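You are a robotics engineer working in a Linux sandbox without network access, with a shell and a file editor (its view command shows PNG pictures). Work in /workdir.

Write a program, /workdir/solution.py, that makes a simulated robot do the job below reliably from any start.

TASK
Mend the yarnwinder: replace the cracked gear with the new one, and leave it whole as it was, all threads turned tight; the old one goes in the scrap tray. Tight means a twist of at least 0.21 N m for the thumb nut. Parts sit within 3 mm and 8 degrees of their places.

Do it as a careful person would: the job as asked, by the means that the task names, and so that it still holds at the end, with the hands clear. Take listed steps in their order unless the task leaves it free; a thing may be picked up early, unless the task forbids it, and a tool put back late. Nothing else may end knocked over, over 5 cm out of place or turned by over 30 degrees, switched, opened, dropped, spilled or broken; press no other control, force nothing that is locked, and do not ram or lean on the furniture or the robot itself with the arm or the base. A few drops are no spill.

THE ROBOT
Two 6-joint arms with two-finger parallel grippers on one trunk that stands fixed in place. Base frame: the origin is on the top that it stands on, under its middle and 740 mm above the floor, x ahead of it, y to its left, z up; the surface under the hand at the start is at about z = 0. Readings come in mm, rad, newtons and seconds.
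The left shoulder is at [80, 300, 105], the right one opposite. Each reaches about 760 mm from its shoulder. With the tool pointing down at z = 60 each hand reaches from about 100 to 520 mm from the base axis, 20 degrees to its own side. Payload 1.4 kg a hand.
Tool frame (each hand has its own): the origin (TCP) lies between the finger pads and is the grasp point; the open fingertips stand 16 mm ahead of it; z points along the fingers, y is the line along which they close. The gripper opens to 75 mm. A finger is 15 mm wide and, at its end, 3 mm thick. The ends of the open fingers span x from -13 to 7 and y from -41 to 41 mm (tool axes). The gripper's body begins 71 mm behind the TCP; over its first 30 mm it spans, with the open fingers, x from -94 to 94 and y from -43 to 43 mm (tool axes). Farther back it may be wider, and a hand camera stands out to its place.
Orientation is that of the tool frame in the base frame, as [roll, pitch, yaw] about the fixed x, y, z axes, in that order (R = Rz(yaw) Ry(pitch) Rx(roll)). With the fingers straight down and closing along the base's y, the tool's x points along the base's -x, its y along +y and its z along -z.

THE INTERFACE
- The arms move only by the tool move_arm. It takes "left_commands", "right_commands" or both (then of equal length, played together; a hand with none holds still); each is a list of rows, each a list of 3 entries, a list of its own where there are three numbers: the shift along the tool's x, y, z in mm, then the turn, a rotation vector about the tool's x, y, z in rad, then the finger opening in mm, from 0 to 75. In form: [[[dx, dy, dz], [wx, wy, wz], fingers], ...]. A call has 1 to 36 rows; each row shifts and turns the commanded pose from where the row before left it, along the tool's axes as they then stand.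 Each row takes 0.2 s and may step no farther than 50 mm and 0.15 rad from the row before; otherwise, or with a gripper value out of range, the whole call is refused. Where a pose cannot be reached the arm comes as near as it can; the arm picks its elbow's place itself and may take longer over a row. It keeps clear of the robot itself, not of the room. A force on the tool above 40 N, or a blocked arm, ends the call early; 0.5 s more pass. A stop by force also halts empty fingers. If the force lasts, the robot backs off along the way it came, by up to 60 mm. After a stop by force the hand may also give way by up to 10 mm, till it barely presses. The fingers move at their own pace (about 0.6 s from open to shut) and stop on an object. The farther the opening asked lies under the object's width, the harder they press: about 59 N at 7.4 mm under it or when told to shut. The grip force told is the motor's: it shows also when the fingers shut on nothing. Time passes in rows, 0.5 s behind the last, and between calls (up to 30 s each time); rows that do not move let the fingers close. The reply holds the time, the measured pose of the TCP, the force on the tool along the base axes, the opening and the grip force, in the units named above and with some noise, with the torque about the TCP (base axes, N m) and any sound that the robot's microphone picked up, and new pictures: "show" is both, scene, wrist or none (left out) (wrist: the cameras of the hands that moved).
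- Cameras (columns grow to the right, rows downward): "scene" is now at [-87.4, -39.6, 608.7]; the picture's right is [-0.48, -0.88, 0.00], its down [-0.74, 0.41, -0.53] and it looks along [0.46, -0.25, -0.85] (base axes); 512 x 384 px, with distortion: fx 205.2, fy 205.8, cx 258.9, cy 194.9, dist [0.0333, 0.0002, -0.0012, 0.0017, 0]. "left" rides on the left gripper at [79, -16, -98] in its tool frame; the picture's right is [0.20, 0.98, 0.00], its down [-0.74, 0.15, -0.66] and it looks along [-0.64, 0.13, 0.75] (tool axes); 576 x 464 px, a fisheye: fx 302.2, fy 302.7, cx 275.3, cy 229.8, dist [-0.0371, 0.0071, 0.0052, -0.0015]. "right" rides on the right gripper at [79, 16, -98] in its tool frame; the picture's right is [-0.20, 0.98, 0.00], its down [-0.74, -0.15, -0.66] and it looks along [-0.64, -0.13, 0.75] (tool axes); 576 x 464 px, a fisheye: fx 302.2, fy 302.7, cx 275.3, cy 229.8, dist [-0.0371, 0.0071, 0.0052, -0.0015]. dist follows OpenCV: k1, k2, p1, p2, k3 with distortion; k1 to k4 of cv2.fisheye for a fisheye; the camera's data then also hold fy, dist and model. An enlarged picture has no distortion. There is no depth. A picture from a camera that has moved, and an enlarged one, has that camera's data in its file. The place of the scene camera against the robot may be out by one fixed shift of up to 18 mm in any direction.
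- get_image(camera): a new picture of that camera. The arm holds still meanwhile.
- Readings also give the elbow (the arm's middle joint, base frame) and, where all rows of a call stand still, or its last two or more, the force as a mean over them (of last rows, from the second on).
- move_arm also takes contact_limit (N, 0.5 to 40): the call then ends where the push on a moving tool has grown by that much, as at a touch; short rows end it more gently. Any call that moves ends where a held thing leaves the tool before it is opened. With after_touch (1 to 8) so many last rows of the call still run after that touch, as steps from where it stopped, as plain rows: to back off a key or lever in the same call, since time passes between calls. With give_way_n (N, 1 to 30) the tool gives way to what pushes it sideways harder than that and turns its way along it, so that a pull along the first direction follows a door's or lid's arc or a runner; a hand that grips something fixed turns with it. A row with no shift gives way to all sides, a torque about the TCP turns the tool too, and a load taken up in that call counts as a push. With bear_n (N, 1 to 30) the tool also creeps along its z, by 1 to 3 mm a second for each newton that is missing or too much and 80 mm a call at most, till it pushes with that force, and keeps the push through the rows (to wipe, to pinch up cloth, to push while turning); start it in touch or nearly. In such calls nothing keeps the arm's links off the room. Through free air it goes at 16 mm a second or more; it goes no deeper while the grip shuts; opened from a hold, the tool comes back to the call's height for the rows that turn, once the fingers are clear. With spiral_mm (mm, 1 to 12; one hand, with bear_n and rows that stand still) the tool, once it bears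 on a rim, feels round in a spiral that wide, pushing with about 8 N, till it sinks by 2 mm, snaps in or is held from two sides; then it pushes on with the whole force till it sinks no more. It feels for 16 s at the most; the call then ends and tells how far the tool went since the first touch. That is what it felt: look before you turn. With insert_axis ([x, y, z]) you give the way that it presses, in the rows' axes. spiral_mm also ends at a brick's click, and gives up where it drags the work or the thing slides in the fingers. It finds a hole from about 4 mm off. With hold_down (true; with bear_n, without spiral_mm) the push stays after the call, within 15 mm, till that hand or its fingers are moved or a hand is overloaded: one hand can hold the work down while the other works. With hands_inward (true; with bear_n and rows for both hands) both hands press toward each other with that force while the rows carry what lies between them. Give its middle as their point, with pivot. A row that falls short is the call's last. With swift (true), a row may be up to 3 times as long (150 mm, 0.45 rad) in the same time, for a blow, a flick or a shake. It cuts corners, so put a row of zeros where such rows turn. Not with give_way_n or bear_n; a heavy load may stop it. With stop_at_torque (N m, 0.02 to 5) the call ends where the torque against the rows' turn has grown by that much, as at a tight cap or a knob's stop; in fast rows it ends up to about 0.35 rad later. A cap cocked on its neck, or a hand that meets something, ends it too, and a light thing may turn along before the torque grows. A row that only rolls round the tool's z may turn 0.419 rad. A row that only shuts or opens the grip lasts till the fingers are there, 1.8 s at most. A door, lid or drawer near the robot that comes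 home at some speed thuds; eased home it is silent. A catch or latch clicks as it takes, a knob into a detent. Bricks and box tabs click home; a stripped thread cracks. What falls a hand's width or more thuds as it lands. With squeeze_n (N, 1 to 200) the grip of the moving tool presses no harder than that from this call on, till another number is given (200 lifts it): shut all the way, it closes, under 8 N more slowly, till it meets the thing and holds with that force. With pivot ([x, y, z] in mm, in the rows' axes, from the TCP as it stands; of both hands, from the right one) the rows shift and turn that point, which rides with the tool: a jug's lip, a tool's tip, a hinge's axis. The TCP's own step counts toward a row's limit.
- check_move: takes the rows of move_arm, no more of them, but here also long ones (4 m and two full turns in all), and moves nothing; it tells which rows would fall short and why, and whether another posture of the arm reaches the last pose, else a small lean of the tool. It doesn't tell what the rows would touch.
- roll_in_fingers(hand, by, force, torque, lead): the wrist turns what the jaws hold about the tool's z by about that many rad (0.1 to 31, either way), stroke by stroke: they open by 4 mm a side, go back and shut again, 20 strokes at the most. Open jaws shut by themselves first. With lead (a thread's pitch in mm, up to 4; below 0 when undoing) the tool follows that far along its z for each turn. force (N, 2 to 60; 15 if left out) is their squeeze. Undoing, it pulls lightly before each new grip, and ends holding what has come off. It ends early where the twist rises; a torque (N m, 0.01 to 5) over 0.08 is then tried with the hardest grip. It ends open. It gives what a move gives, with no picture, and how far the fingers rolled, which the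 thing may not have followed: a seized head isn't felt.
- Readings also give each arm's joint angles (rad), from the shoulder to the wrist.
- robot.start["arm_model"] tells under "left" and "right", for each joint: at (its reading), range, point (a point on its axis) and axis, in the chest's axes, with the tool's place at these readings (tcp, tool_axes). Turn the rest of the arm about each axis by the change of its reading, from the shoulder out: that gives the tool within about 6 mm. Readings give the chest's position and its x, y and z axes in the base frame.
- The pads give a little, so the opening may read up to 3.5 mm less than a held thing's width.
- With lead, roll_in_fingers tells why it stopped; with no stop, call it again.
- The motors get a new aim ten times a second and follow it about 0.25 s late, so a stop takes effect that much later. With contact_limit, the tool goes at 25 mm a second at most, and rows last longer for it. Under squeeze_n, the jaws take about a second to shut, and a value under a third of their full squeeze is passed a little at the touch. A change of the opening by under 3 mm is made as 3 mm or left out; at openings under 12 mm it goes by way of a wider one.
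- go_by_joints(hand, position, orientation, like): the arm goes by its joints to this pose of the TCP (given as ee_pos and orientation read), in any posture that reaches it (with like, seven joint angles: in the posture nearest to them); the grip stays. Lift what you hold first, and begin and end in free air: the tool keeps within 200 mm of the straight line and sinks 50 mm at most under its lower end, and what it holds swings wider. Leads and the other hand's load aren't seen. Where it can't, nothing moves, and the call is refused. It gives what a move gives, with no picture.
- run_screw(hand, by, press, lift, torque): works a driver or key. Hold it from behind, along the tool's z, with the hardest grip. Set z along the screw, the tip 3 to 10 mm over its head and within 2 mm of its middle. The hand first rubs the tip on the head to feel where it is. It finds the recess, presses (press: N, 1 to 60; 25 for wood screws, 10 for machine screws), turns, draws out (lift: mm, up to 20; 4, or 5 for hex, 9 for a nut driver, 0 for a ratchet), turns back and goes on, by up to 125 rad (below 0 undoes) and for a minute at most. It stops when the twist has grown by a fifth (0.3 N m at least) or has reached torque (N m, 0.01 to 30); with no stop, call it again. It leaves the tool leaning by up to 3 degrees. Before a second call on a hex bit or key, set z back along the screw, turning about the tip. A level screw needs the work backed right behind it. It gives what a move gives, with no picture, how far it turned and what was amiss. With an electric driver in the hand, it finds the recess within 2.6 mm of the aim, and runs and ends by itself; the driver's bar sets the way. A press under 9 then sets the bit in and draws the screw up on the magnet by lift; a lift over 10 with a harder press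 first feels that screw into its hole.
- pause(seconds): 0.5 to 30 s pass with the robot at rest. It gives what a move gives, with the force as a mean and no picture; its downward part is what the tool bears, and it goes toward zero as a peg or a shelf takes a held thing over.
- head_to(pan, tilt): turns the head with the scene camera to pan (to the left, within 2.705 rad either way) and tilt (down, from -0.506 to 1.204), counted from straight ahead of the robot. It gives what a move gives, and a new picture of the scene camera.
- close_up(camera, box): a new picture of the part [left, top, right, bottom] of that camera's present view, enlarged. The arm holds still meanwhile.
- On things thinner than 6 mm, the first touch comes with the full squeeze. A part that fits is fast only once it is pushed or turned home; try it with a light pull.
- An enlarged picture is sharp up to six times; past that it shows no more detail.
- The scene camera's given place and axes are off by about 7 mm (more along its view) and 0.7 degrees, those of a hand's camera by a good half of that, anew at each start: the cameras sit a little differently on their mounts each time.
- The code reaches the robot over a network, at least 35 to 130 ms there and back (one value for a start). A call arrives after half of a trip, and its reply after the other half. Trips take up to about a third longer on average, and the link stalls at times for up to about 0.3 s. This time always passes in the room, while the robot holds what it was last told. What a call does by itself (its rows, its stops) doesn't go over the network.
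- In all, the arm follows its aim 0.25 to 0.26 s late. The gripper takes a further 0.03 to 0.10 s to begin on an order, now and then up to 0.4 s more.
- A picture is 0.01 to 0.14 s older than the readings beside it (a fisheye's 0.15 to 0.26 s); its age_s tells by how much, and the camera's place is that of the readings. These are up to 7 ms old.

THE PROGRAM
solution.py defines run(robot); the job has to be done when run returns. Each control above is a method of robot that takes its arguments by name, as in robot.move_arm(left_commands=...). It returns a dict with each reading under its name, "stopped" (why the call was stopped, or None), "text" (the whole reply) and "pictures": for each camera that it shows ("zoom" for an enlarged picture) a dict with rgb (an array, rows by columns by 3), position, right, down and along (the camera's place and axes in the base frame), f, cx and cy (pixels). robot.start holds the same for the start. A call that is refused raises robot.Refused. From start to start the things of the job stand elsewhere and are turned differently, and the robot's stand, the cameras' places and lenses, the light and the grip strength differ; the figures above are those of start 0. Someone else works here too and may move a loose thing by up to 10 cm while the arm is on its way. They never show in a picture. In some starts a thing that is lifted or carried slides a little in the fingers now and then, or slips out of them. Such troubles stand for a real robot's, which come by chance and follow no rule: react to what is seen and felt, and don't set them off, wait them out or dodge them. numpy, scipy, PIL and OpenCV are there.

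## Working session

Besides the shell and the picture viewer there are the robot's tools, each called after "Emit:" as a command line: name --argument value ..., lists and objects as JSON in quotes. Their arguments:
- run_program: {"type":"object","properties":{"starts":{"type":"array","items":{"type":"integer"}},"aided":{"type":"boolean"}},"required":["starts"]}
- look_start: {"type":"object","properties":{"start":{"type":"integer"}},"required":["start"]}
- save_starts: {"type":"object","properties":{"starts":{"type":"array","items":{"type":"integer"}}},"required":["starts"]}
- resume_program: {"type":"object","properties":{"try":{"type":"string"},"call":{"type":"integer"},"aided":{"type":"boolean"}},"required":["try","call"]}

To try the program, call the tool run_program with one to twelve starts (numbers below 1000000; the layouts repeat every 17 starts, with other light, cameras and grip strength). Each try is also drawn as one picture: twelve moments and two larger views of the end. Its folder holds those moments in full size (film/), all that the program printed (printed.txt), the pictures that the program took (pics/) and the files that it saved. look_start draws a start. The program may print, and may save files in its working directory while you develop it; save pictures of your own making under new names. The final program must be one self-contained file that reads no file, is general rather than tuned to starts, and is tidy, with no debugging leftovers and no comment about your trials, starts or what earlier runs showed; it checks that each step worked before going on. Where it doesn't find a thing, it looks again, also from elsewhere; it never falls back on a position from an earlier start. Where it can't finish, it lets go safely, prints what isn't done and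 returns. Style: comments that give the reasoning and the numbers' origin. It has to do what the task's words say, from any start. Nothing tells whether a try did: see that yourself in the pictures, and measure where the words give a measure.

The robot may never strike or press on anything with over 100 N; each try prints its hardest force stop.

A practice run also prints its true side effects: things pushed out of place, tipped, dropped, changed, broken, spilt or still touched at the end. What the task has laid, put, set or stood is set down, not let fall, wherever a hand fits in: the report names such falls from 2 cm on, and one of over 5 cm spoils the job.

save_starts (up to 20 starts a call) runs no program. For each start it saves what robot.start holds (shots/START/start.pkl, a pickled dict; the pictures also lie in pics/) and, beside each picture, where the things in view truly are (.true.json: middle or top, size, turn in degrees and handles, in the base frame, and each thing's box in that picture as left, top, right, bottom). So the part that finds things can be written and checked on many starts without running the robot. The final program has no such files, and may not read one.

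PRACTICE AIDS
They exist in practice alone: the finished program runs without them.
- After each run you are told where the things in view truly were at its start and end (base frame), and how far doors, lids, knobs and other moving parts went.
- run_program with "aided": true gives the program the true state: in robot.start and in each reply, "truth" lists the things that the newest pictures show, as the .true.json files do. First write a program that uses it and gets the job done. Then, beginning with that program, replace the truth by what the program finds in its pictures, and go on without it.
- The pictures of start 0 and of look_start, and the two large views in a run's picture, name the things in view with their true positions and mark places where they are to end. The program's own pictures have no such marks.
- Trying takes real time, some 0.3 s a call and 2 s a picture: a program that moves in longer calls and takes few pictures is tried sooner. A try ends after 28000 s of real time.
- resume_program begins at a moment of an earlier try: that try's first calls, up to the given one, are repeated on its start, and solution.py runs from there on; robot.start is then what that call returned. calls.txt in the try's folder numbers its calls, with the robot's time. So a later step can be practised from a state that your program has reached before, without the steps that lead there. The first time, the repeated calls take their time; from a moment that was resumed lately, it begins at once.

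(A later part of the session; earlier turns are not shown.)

```bash
cd /workdir && ls -la . src work runs && wc -l src/* work/*.py
```

```text
.:
total 108
drwxr-xr-x  8 agent agent  4096 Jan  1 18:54 .
drwxr-xr-x 22 root  root   4096 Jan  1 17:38 ..
drwxr-xr-x  2 agent agent  4096 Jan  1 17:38 pics
drwxr-xr-x 22 agent agent  4096 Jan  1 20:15 runs
drwxr-xr-x 19 agent agent  4096 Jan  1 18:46 shots
-rw-r--r--  1 agent agent 73721 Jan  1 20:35 solution.py
drwxr-xr-x  2 agent agent  4096 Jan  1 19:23 src
drwxr-xr-x  3 agent agent  4096 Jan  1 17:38 start0
drwxr-xr-x  2 agent agent  4096 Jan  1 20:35 work

runs:
total 88
drwxr-xr-x 22 agent agent 4096 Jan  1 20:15 .
drwxr-xr-x  8 agent agent 4096 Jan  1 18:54 ..
drwxr-xr-x  3 agent agent 4096 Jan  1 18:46 002_start1
drwxr-xr-x  4 agent agent 4096 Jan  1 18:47 003_start5
drwxr-xr-x  4 agent agent 4096 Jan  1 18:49 004_start5
drwxr-xr-x  4 agent agent 4096 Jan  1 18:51 005_start5
drwxr-xr-x  4 agent agent 4096 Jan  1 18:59 006_start5
drwxr-xr-x  4 agent agent 4096 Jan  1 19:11 007_start5
drwxr-xr-x  4 agent agent 4096 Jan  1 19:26 008_start5
drwxr-xr-x  4 agent agent 4096 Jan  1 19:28 009_start5
drwxr-xr-x  4 agent agent 4096 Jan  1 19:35 010_start5
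drwxr-xr-x  4 agent agent 4096 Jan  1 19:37 011_start5
drwxr-xr-x  4 agent agent 4096 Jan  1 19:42 012_start5
drwxr-xr-x  4 agent agent 4096 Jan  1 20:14 013_start0
drwxr-xr-x  4 agent agent 4096 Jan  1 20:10 013_start3
drwxr-xr-x  4 agent agent 4096 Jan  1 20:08 013_start5
drwxr-xr-x  4 agent agent 4096 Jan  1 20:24 014_start0
drwxr-xr-x  4 agent agent 4096 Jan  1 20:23 014_start10
drwxr-xr-x  4 agent agent 4096 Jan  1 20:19 014_start12
drwxr-xr-x  4 agent agent 4096 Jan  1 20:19 014_start3
drwxr-xr-x  4 agent agent 4096 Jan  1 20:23 014_start5
drwxr-xr-x  4 agent agent 4096 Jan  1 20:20 014_start8

src:
total 84
drwxr-xr-x 2 agent agent  4096 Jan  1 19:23 .
drwxr-xr-x 8 agent agent  4096 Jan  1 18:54 ..
-rw-r--r-- 1 agent agent  4986 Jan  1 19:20 a_geom.py
-rw-r--r-- 1 agent agent 12001 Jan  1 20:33 b_shape.py
-rw-r--r-- 1 agent agent  5073 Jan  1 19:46 c_fit.py
-rw-r--r-- 1 agent agent  5318 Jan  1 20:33 d_parts.py
-rw-r--r-- 1 agent agent 11900 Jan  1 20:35 e_arm.py
-rw-r--r-- 1 agent agent  4081 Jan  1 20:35 f_plan.py
-rw-r--r-- 1 agent agent 22859 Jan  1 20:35 g_job.py

work:
total 8628
drwxr-xr-x 2 agent agent    4096 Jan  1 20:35 .
drwxr-xr-x 8 agent agent    4096 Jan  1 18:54 ..
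-rw-r--r-- 1 agent agent 2409914 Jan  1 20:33 a.png
-rw-r--r-- 1 agent agent    1694 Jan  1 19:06 armfit.py
-rw-r--r-- 1 agent agent 1442383 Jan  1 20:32 b.png
-rwxr-xr-x 1 agent agent     128 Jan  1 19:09 build.sh
-rw-r--r-- 1 agent agent    2398 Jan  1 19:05 bundle.py
-rw-r--r-- 1 agent agent    3322 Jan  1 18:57 c005.pkl
-rw-r--r-- 1 agent agent    5851 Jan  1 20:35 dev.py
-rw-r--r-- 1 agent agent    2465 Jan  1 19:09 ex1.py
-rw-r--r-- 1 agent agent    3338 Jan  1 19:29 ex2.py
-rw-r--r-- 1 agent agent    3900 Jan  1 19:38 ex3.py
-rw-r--r-- 1 agent agent    1440 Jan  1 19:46 ex4.py
-rw-r--r-- 1 agent agent    1652 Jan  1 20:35 ex5.py
-rw-r--r-- 1 agent agent    2461 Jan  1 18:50 exlib.py
-rw-r--r-- 1 agent agent    2253 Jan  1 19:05 fing.pkl
-rw-r--r-- 1 agent agent    2382 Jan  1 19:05 fing.py
-rw-r--r-- 1 agent agent    7037 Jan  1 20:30 gears.pkl
-rw-r--r-- 1 agent agent    3550 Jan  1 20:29 gears.py
-rw-r--r-- 1 agent agent    2248 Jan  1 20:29 gears2.py
-rw-r--r-- 1 agent agent    1031 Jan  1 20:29 gears3.py
-rw-r--r-- 1 agent agent    1413 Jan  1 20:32 gears4.py
-rw-r--r-- 1 agent agent    1941 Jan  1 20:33 gears5.py
-rw-r--r-- 1 agent agent    2094 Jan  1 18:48 kin.py
-rw-r--r-- 1 agent agent 2523542 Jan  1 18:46 m1.png
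-rw-r--r-- 1 agent agent 2285975 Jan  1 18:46 m2.png
-rw-r--r-- 1 agent agent    3630 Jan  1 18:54 model0.py
-rw-r--r-- 1 agent agent     802 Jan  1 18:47 mont.py
-rw-r--r-- 1 agent agent    1154 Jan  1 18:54 t1.py
-rw-r--r-- 1 agent agent     851 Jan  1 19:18 t2.py
-rw-r--r-- 1 agent agent    1507 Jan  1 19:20 t3.py
-rw-r--r-- 1 agent agent    1295 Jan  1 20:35 t4.py
-rw-r--r-- 1 agent agent     454 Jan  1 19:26 t5.py
-rw-r--r-- 1 agent agent    1415 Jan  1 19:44 t6.py
-rw-r--r-- 1 agent agent     583 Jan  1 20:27 t7.py
-rw-r--r-- 1 agent agent     385 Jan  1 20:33 t8.py
-rw-r--r-- 1 agent agent    1201 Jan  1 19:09 vis.py
-rw-r--r-- 1 agent agent    4695 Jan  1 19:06 wind.pkl
-rw-r--r-- 1 agent agent    4169 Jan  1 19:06 wind.py
   149 src/a_geom.py
   228 src/b_shape.py
    97 src/c_fit.py
    78 src/d_parts.py
   250 src/e_arm.py
    84 src/f_plan.py
   430 src/g_job.py
    26 work/armfit.py
    40 work/bundle.py
   106 work/dev.py
    40 work/ex1.py
    50 work/ex2.py
    59 work/ex3.py
    24 work/ex4.py
    25 work/ex5.py
    44 work/exlib.py
    34 work/fing.py
    43 work/gears.py
    43 work/gears2.py
    15 work/gears3.py
    16 work/gears4.py
    18 work/gears5.py
    47 work/kin.py
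    45 work/model0.py
    17 work/mont.py
    23 work/t1.py
    12 work/t2.py
    23 work/t3.py
    17 work/t4.py
     5 work/t5.py
    19 work/t6.py
     8 work/t7.py
     8 work/t8.py
    21 work/vis.py
    48 work/wind.py
  2192 total
```

```bash
cd /workdir && cat src/a_geom.py src/b_shape.py src/c_fit.py
```

```text
from functools import cached_property

import cv2
import numpy as np
from scipy.linalg import cho_factor, cho_solve
from scipy.ndimage import gaussian_filter1d
from scipy.sparse.csgraph import dijkstra
from scipy.spatial import ConvexHull
from scipy.spatial.transform import Rotation

# Lengths are in mm, angles in rad; a pose is a 4 x 4 matrix.
DEG = np.pi / 180
UP = np.array([0.0, 0.0, 1.0])


def pose(p=(0, 0, 0), turn=(0, 0, 0)):
    """The pose at p, turned by a rotation vector."""
    T = np.eye(4)
    T[:3, :3] = cv2.Rodrigues(np.array(turn, float))[0]
    T[:3, 3] = p
    return T


def upright(x=0.0, y=0.0, z=0.0, yaw=0.0):
    return pose((x, y, z), (0, 0, yaw))


def inv(T):
    U = np.eye(4)
    U[:3, :3] = T[:3, :3].T
    U[:3, 3] = -T[:3, :3].T @ T[:3, 3]
    return U


def carry(T, points):
    return np.asarray(points, float) @ T[:3, :3].T + T[:3, 3]


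def rotvec(R):
    return Rotation.from_matrix(R[:3, :3]).as_rotvec()


def nudged(T, step):
    """T shifted by step[:3] and turned about its own origin by step[3:], both in the outer frame."""
    U = pose(T[:3, 3] + step[:3], step[3:6])
    U[:3, :3] = U[:3, :3] @ T[:3, :3]
    return U


def gap(A, B):
    """The step that nudges B into A."""
    return np.r_[A[:3, 3] - B[:3, 3], rotvec(A[:3, :3] @ B[:3, :3].T)]


def raised(T, height):
    return pose((0, 0, height)) @ T


def poses_of(steps):
    T = np.tile(np.eye(4), (len(steps), 1, 1))
    T[:, :3, :3], T[:, :3, 3] = Rotation.from_rotvec(steps[:, 3:]).as_matrix(), steps[:, :3]
    return T


def nudged_all(poses, steps):
    """As nudged, for many poses, many steps or both."""
    moves = poses_of(np.atleast_2d(steps))
    T = moves @ poses
    T[:, :3, 3] = poses[..., :3, 3] + moves[:, :3, 3]
    return T


def unit(v):
    return v / np.maximum(np.linalg.norm(v, axis=-1, keepdims=True), 1e-9)


def wrap(angle, period=2 * np.pi):
    return (angle + period / 2) % period - period / 2


def yaw_of(T):
    return np.arctan2(T[1, 0] - T[0, 1], T[0, 0] + T[1, 1])


def tilt_of(T):
    return np.arccos(np.clip(T[2, 2], -1, 1))


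class Picture:
    """A picture with its lens, and the camera's pose as the robot reads it."""

    def __init__(self, data):
        self.rgb = np.asarray(data["rgb"], np.float32)
        self.size = np.array(self.rgb.shape[1::-1])
        self.f = np.array([data["f"], data.get("fy", data["f"])])
        self.centre = np.array([data["cx"], data["cy"]])
        self.model = data.get("model")
        self.dist = np.array(data.get("dist", np.zeros(5)), float)
        u, _, v = np.linalg.svd(np.array([data["right"], data["down"], data["along"]], float).T)
        self.read = pose(data["position"])
        self.read[:3, :3] = u @ v
        self.blurred = {}

    def project(self, P):
        """Pixels of points in the camera's frame."""
        k = self.dist
        if self.model == "fisheye":
            r = np.maximum(np.hypot(P[..., 0], P[..., 1]), 1e-9)
            a = np.minimum(np.arctan2(r, P[..., 2]), 1.3)
            a2 = a * a
            xy = P[..., :2] * (a * (1 + a2 * (k[0] + a2 * (k[1] + a2 * (k[2] + a2 * k[3])))) / r)[..., None]
        else:
            xy = P[..., :2] / np.maximum(P[..., 2:], 1e-3)
            if self.model:
                x, y = xy[..., 0], xy[..., 1]
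                r2 = x * x + y * y
                g = 1 + r2 * (k[0] + r2 * (k[1] + r2 * k[4]))
                xy = np.stack([x * g + 2 * k[2] * x * y + k[3] * (r2 + 2 * x * x),
                               y * g + k[2] * (r2 + 2 * y * y) + 2 * k[3] * x * y], -1)
        return xy * self.f + self.centre

    def rays(self, pixels):
        """Unit rays in the camera's frame."""
        xy = ((np.asarray(pixels, float) - self.centre) / self.f).reshape(-1, 1, 2)
        if self.model == "fisheye":
            xy = cv2.fisheye.undistortPoints(xy, np.eye(3), self.dist)
        elif self.model:
            xy = cv2.undistortPoints(xy, np.eye(3), self.dist)
        return unit(np.c_[xy.reshape(-1, 2), np.ones(len(xy))])

    def shows(self, P, margin=4):
        """Which points lie in the picture; a fisheye's is black beyond 62 degrees."""
        px = self.project(P)
        inside = ((px > margin) & (px < self.size - 1 - margin)).all(-1)
        return inside & (unit(P)[..., 2] > np.cos(60 * DEG))

    def at(self, pixels, image=None):
        pixels = np.asarray(pixels, np.float32)
        flat = pixels.reshape(len(pixels), -1, 2)
        out = cv2.remap(self.rgb if image is None else image, flat, None, cv2.INTER_LINEAR,
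                        borderMode=cv2.BORDER_REPLICATE)
        return out.reshape(pixels.shape[:-1] + (-1,))

    def slopes(self, blur):
        """Slopes of the blurred log colour, along the rows and down the columns."""
        if blur not in self.blurred:
            image = cv2.GaussianBlur(np.log(self.rgb + DARK), (0, 0), blur)
            self.blurred[blur] = np.gradient(image, axis=1), np.gradient(image, axis=0)
        return self.blurred[blur]


# ---------------------------------------------------------------- shapes

# Typical RGB of each material. Only their ratios are used, so light and colour cast drop out.
COLOURS = {
    "table": (160, 156, 140), "beech": (172, 138, 76), "walnut": (105, 68, 44), "steel": (135, 128, 115),
    "brass": (150, 105, 22), "red": (135, 36, 30), "knob": (170, 135, 78), "green": (66, 130, 70),
    "blue": (38, 72, 112), "black": (52, 50, 46), "ochre": (135, 108, 36), "orange": (180, 72, 18),
    "slate": (98, 102, 98), "finger": (48, 46, 42),
}
MATERIALS = list(COLOURS)
# Log colour as two hue axes and brightness; shading changes brightness, so that counts less.
HUE_AXES = np.array([[0.707, -0.707, 0], [0.408, 0.408, -0.816], [0.2, 0.2, 0.2]])
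DARK = 12.0  # added before the logarithm, to keep the grain of dark pixels down
TONES = np.log(np.array([COLOURS[m] for m in MATERIALS]) + DARK) @ HUE_AXES.T


def turned(profile, x=0.0, y=0.0, sides=32, phase=0.0):
    """Corners of a convex lathe shape with the profile [(radius, z), ...]."""
    a = phase + np.arange(sides) * 2 * np.pi / sides
    return np.vstack([np.c_[x + r * np.cos(a), y + r * np.sin(a), np.full(sides, z)] for r, z in profile])


def block(x0, x1, y0, y1, z0, z1, bevel=0.0):
    """Corners of a box with bevelled edges."""
    out = []
    for sx, sy, sz in np.ndindex(2, 2, 2):
        corner = np.array([(x0, x1)[sx], (y0, y1)[sy], (z0, z1)[sz]], float)
        inward = bevel * (1 - 2 * np.array([sx, sy, sz]))
        out += [corner + inward * keep for keep in 1 - np.eye(3)]
    return np.array(out)


def teeth(count, sections, phase=0.0):
    """One convex piece a tooth, from its corners (radius, half width, z)."""
    one = [(r, side * w, z) for r, w, z in sections for side in (1, -1)]
    return [carry(upright(yaw=phase + 2 * np.pi * i / count), one) for i in range(count)]


def skin(corners, spacing):
    """Points all over a convex piece, about `spacing` apart."""
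    hull = ConvexHull(corners)
    points = [hull.points[hull.vertices]]
    for a, b, c in hull.points[hull.simplices]:
        n = int(2 * np.ptp([a, b, c], axis=0).max() / spacing) + 1
        i, j = np.triu_indices(n + 1)
        points.append(a + np.outer(i, b - a) / n + np.outer(n - j, c - a) / n)
    points = np.vstack(points)
    return points[np.unique(np.round(points / spacing), axis=0, return_index=True)[1]]


def solid(corners):
    """The upright cylinder or the box round a piece: middle, half sizes and rounding of the corners."""
    middle, half = (corners.max(0) + corners.min(0)) / 2, np.ptp(corners, axis=0) / 2
    radius = np.hypot(*(corners - middle)[:, :2].T).max()
    if radius < 1.16 * half[:2].min():
        return middle, np.array([0, 0, half[2]]), radius
    return middle, half, 0.0


class Shape:
    """A rigid thing made of convex pieces, with sample points along its edges.

    pieces: [(corners, material, trust)]; trust weighs the piece's edges, 0 lets it only hide things.
    bores: [(x, y, z, radius)], rims of holes that open upward; they show as a change of shade.
    bulk: coarser pieces to keep clear of, where the true ones are many.
    """

    def __init__(self, pieces, bores=(), bulk=None, spacing=2.0):
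        self.bulk = bulk or [piece[0] for piece in pieces]
        self.solids = [solid(corners) for corners in self.bulk]
        self.planes, self.material, balls, rows = [], [], [], []
        for corners, material, trust in pieces:
            hull = ConvexHull(corners)
            self.planes.append(np.unique(hull.equations.round(5), axis=0))
            self.material.append(MATERIALS.index(material))
            middle = (corners.max(0) + corners.min(0)) / 2
            balls.append(np.r_[middle, np.linalg.norm(corners - middle, axis=1).max()])
            if trust:
                rows += self._edge_rows(hull, spacing, trust)
        for x, y, z, radius in bores:
            for a in np.linspace(0, 2 * np.pi, int(2 * np.pi * radius / spacing) + 6, endpoint=False):
                c, s = np.cos(a), np.sin(a)
                rows.append([x + radius * c, y + radius * s, z, -s, c, 0, *UP, *UP, 1, 1])
        self.balls = np.array(balls)
        rows = np.array(rows).reshape(-1, 14)
        self.point, self.tangent, self.face_a, self.face_b = np.split(rows[:, :12], 4, axis=1)
        self.sharp, self.trust = rows[:, 12] > 0, rows[:, 13]
        self.corners = np.vstack([piece[0] for piece in pieces])

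    @staticmethod
    def _edge_rows(hull, spacing, trust):
        rows, normal = [], hull.equations[:, :3]
        for i, (corners, neighbours) in enumerate(zip(hull.simplices, hull.neighbors)):
            for k, j in enumerate(neighbours):
                bend = normal[i] @ normal[j]
                if j < i or bend > 0.99999:
                    continue
                a, b = hull.points[np.delete(corners, k)]
                length = np.linalg.norm(b - a)
                n = max(1, round(length / spacing))
                weight = trust * min(1.0, length / n / spacing)
                rows += [[*(a + (b - a) * (m + 0.5) / n), *((b - a) / length), *normal[i], *normal[j],
                          bend < 0.8, weight] for m in range(n)]
        return rows

    @cached_property
    def skin(self):
        return np.vstack([skin(corners, 8.0) for corners in self.bulk])

    @cached_property
    def footprint(self):
        """Points of the shape's shadow from above, 3 mm over its foot."""
        points = np.c_[self.skin[:, :2], np.full(len(self.skin), 3)]
        return points[np.unique(np.round(points / 18), axis=0, return_index=True)[1]]

    def distance(self, points):
        """Signed distance of points (..., 3) from the bulk."""
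        nearest = np.full(points.shape[:-1], np.inf)
        for middle, half, rounding in self.solids:
            x, y, z = np.moveaxis(np.abs(points - middle) - half, -1, 0)
            side = np.hypot(np.maximum(x, 0), np.maximum(y, 0)) + np.minimum(np.maximum(x, y), 0) - rounding
            distance = np.hypot(np.maximum(side, 0), np.maximum(z, 0)) + np.minimum(np.maximum(side, z), 0)
            nearest = np.minimum(nearest, distance)
        return nearest

    def cast(self, origin, rays):
        """Distance to the first piece along each ray (inf for none), and its material."""
        depth, material = np.full(len(rays), np.inf), np.zeros(len(rays), int)
        to = self.balls[:, :3] - origin
        near = (to * to).sum(1) - (rays @ to.T) ** 2 < self.balls[:, 3] ** 2
        for k in np.flatnonzero(near.any(0)):
            i, planes = np.flatnonzero(near[:, k]), self.planes[k]
            slope = rays[i] @ planes[:, :3].T
            t = -(planes[:, :3] @ origin + planes[:, 3]) / np.where(slope == 0, 1e-12, slope)
            enter, leave = np.where(slope < 0, t, -np.inf).max(1), np.where(slope < 0, np.inf, t).min(1)
            hit = (enter < leave) & (enter > 0) & (enter < depth[i])
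            depth[i[hit]], material[i[hit]] = enter[hit], self.material[k]
        return depth, material


def cast(things, rays):
    """Casts rays from the camera at things, a list of (shape, pose in the camera's frame).

    Gives depth, material and the index of the thing hit; whatever is not modelled counts as table.
    """
    depth, material, owner = np.full(len(rays), np.inf), np.zeros(len(rays), int), np.full(len(rays), -1)
    for k, (shape, T) in enumerate(things):
        d, m = shape.cast(inv(T)[:3, 3], rays @ T[:3, :3])
        closer = d < depth
        depth[closer], material[closer], owner[closer] = d[closer], m[closer], k
    return depth, material, owner


class Outline:
    """The edges that a picture should show of things[k], with the change of colour across each."""

    def __init__(self, picture, things, k, creases=True, most=700):
        shape, T = things[k]
        self.picture = picture
        sight = shape.point - inv(T)[:3, 3]
        a, b = (sight * shape.face_a).sum(1) < 0, (sight * shape.face_b).sum(1) < 0
        i = np.flatnonzero((a != b) | (a & b & shape.sharp & creases))
        i = i[picture.shows(carry(T, shape.point[i]))]
        thinning = max(1.0, len(i) / most)
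        i = i[np.arange(0, len(i) - 0.5, thinning).astype(int)]
        P, tangent = carry(T, shape.point[i]), shape.tangent[i] @ T[:3, :3].T
        across = np.cross(unit(P), tangent)
        foreshortening = np.linalg.norm(across, axis=1)
        across = unit(across)
        # Rays 0.8 mm to either side of an edge tell what meets there.
        depth, material, _ = cast(things, unit(np.vstack([P, P - 0.8 * across, P + 0.8 * across])))
        depth, material = depth.reshape(3, -1) - np.linalg.norm(P, axis=1), material.reshape(3, -1)
        change = TONES[material[2]] - TONES[material[1]]
        coloured = np.linalg.norm(change, axis=1) > 0.15
        seen = (depth[0] > -0.7) & (depth[1:].min(0) > -8) & (foreshortening > 0.3) & (coloured | creases)
        self.point, self.across = shape.point[i][seen], across[seen] @ T[:3, :3]
        self.change, self.coloured = unit(change[seen]), coloured[seen]
        self.weight = (thinning * shape.trust[i] * foreshortening * np.where(coloured, 1.0, 0.3))[seen]

    def pixels(self, T):
        """Each edge point's pixel, its unit normal there, and the pixels per mm across it."""
        px = self.picture.project(carry(T, self.point))
        step = self.picture.project(carry(T, self.point + 0.1 * self.across)) - px
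        return px, unit(step), np.linalg.norm(step, axis=1) * 10

    def response(self, slope):
        """How well slopes of log colour (edge, ..., 3) agree with the expected edges."""
        slope = slope @ HUE_AXES.T
        shape = (-1,) + (1,) * (slope.ndim - 2)
        along = (slope * self.change.reshape(shape + (3,))).sum(-1)
        return np.where(self.coloured.reshape(shape), along, np.abs(slope[..., 2]))

    def shift(self, T, U):
        """How many pixels each edge moves across itself when the thing goes from T to U."""
        px, normal, _ = self.pixels(T)
        return ((self.picture.project(carry(U, self.point)) - px) * normal).sum(1)

    def agreement(self, poses, blur, T):
        """For many poses of the thing near T at once: the summed edge strength under the outline."""
        normal = self.pixels(T)[1]
        P = np.einsum("kij,nj->nki", poses[:, :3, :3], self.point) + poses[:, :3, 3]
        px = self.picture.project(P)
        du, dv = (self.picture.at(px, image) for image in self.picture.slopes(blur))
        r = self.response(du * normal[:, None, :1] + dv * normal[:, None, 1:])
        return self.weight @ (np.tanh(r * blur / 0.12) * self.picture.shows(P))

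    def match(self, T, reach):
        """Searches reach pixels to both sides of each edge; keeps where the best edge lies."""
        px, normal, self.scale = self.pixels(T)
        s = np.arange(-int(reach) - 3, int(reach) + 4)
        line = px[:, None] + s[:, None] * normal[:, None]
        side = normal[:, None, ::-1] * (1, -1)
        profile = sum(self.picture.at(line + k * side) for k in (-1, 0, 1)) / 3
        slope = gaussian_filter1d(profile, 0.9, axis=1, order=1, mode="nearest")
        r = self.response(slope / (gaussian_filter1d(profile, 4, axis=1, mode="nearest") + DARK))
        peak = (r[:, 1:-1] >= r[:, :-2]) & (r[:, 1:-1] > r[:, 2:]) & (np.abs(s[1:-1]) <= reach + 0.5)
        j = 1 + (peak * np.maximum(r[:, 1:-1], 0) * np.exp(-0.5 * (s[1:-1] / (0.7 * reach)) ** 2)).argmax(1)
        n = np.arange(len(j))
        low, top, high = r[n, j - 1], r[n, j], r[n, j + 1]
        self.found = peak[n, j - 1] & (top > np.where(self.coloured, 0.025, 0.012))
        shift = s[j] + np.clip(0.5 * (low - high) / np.minimum(low - 2 * top + high, -1e-9), -1, 1)
        self.normal, self.target = normal, px + shift[:, None] * normal

    def misfit(self, T):
        """Distance in pixels from each edge point to the edge that match found for it."""
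        return ((self.picture.project(carry(T, self.point)) - self.target) * self.normal).sum(1)


# ---------------------------------------------------------------- fitting shapes to pictures

BLURS = (1.3, 2.0, 3.0, 4.5, 7.0)


def spread(shift, turn):
    """Covariance of a pose from its standard deviations (mm and degrees; one number or three)."""
    return np.diag(np.r_[np.ones(3) * shift, np.ones(3) * turn * DEG] ** 2 + np.r_[[1e-6] * 3, [1e-10] * 3])


class Fit:
    """Moves a rigid group of things until its outline lies on the edges in pictures from one viewpoint.

    group and others are lists of (shape, pose in the camera's frame). The unknown is a step about the
    frame `about` (in the camera's frame too) whose prior has the covariance `doubt`.
    """

    def __init__(self, pictures, group, others, about, doubt, creases=False):
        self.pictures, self.group, self.others = pictures, group, others
        self.about, self.doubt, self.creases = about, doubt, creases
        self.step = np.zeros(6)
        self.information, self.pull = np.zeros((6, 6)), np.zeros(6)
        self.quality, self.length = 0.0, 0.0

    def motion(self, step=None):
        step = self.step if step is None else step
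        return self.about @ pose(step[:3], step[3:]) @ inv(self.about)

    def outlines(self, picture, most):
        things = [(shape, self.motion() @ T) for shape, T in self.group] + self.others
        lines = [(Outline(picture, things, k, self.creases, most), T) for k, (_, T) in enumerate(self.group)]
        return [(line, T) for line, T in lines if len(line.point) > 1]

    def search(self, count=500):
        """Draws steps from the prior, then ever nearer to the best ones, and tries them on ever sharper edges."""
        rng = np.random.default_rng(0)
        root = np.linalg.cholesky(self.doubt)
        steps, width = 1.2 * rng.standard_normal((2 * count, 6)) @ root.T, 1.0
        steps[0] = 0
        while True:
            lines = self.outlines(self.pictures[0], 120 // len(self.group) + 40)
            if not lines:
                return self
            weight = sum(line.weight.sum() for line, _ in lines)
            # How far, in pixels, this round's steps scatter the edges.
            scatter = width * np.sqrt(sum(line.weight @ line.shift(self.motion() @ T, self.motion(self.step + d) @ T) ** 2
                                          for line, T in lines for d in root.T) / weight)
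            blur = BLURS[min(np.searchsorted(BLURS, scatter / 4), len(BLURS) - 1)]
            motions = self.about @ poses_of(steps) @ inv(self.about)
            score = sum(line.agreement(motions @ T, blur, self.motion() @ T) for line, T in lines) / weight
            best = steps[np.argsort(0.003 * (np.linalg.solve(root, steps.T) ** 2).sum(0) - score)[:count // 25]]
            self.step = best[0]
            if scatter < 2.5:
                return self
            width *= 0.45
            steps = np.vstack([best, np.repeat(best, 25, 0) + width * rng.standard_normal((25 * len(best), 6)) @ root.T])

    def refine(self, reaches=(7, 5, 4, 3, 3)):
        """Robust least squares; reaches are the search ranges in pixels of the first picture."""
        prior = np.linalg.inv(self.doubt)
        for reach in reaches:
            lines = []
            for picture in self.pictures:
                wide = reach * max(1.0, picture.f[0] / self.pictures[0].f[0]) ** 0.75
                for line, T in self.outlines(picture, 500):
                    line.match(self.motion() @ T, wide)
                    lines.append((line, T, wide))
            if not lines:
                self.quality = self.length = 0.0
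                return self
            scale = np.concatenate([line.scale for line, _, _ in lines])
            weight = np.concatenate([line.weight for line, _, _ in lines])
            found = np.concatenate([line.found for line, _, _ in lines])
            outlier = np.concatenate([np.full(len(line.scale), wide / 2.5) for line, _, wide in lines])
            # An edge is good to 0.4 px and the model to 0.2 mm; errors are alike over some five points.
            variance = 5 * (0.4 ** 2 + (0.2 * scale) ** 2)

            def misfit(step):
                motion = self.motion(step)
                return np.concatenate([line.misfit(motion @ T) for line, T, _ in lines])

            for _ in range(3):
                r = misfit(self.step)
                J = np.array([(misfit(self.step + d) - r) / d.sum() for d in np.diag([1e-2] * 3 + [1e-4] * 3)])
                w = weight * found / variance / (1 + (r / outlier) ** 2) ** 2
                self.information = (J * w) @ J.T
                self.pull = self.information @ self.step - J @ (w * r)
                self.step = np.linalg.solve(self.information + prior, self.pull)
            good = weight * found * (np.abs(misfit(self.step)) < np.maximum(1.2, 0.7 * scale))
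            self.length, self.quality = good.sum(), good.sum() / weight.sum()
        return self

    def surprise(self):
        """The step's size in standard deviations of the prior."""
        return np.sqrt(self.step @ np.linalg.solve(self.doubt, self.step))
```

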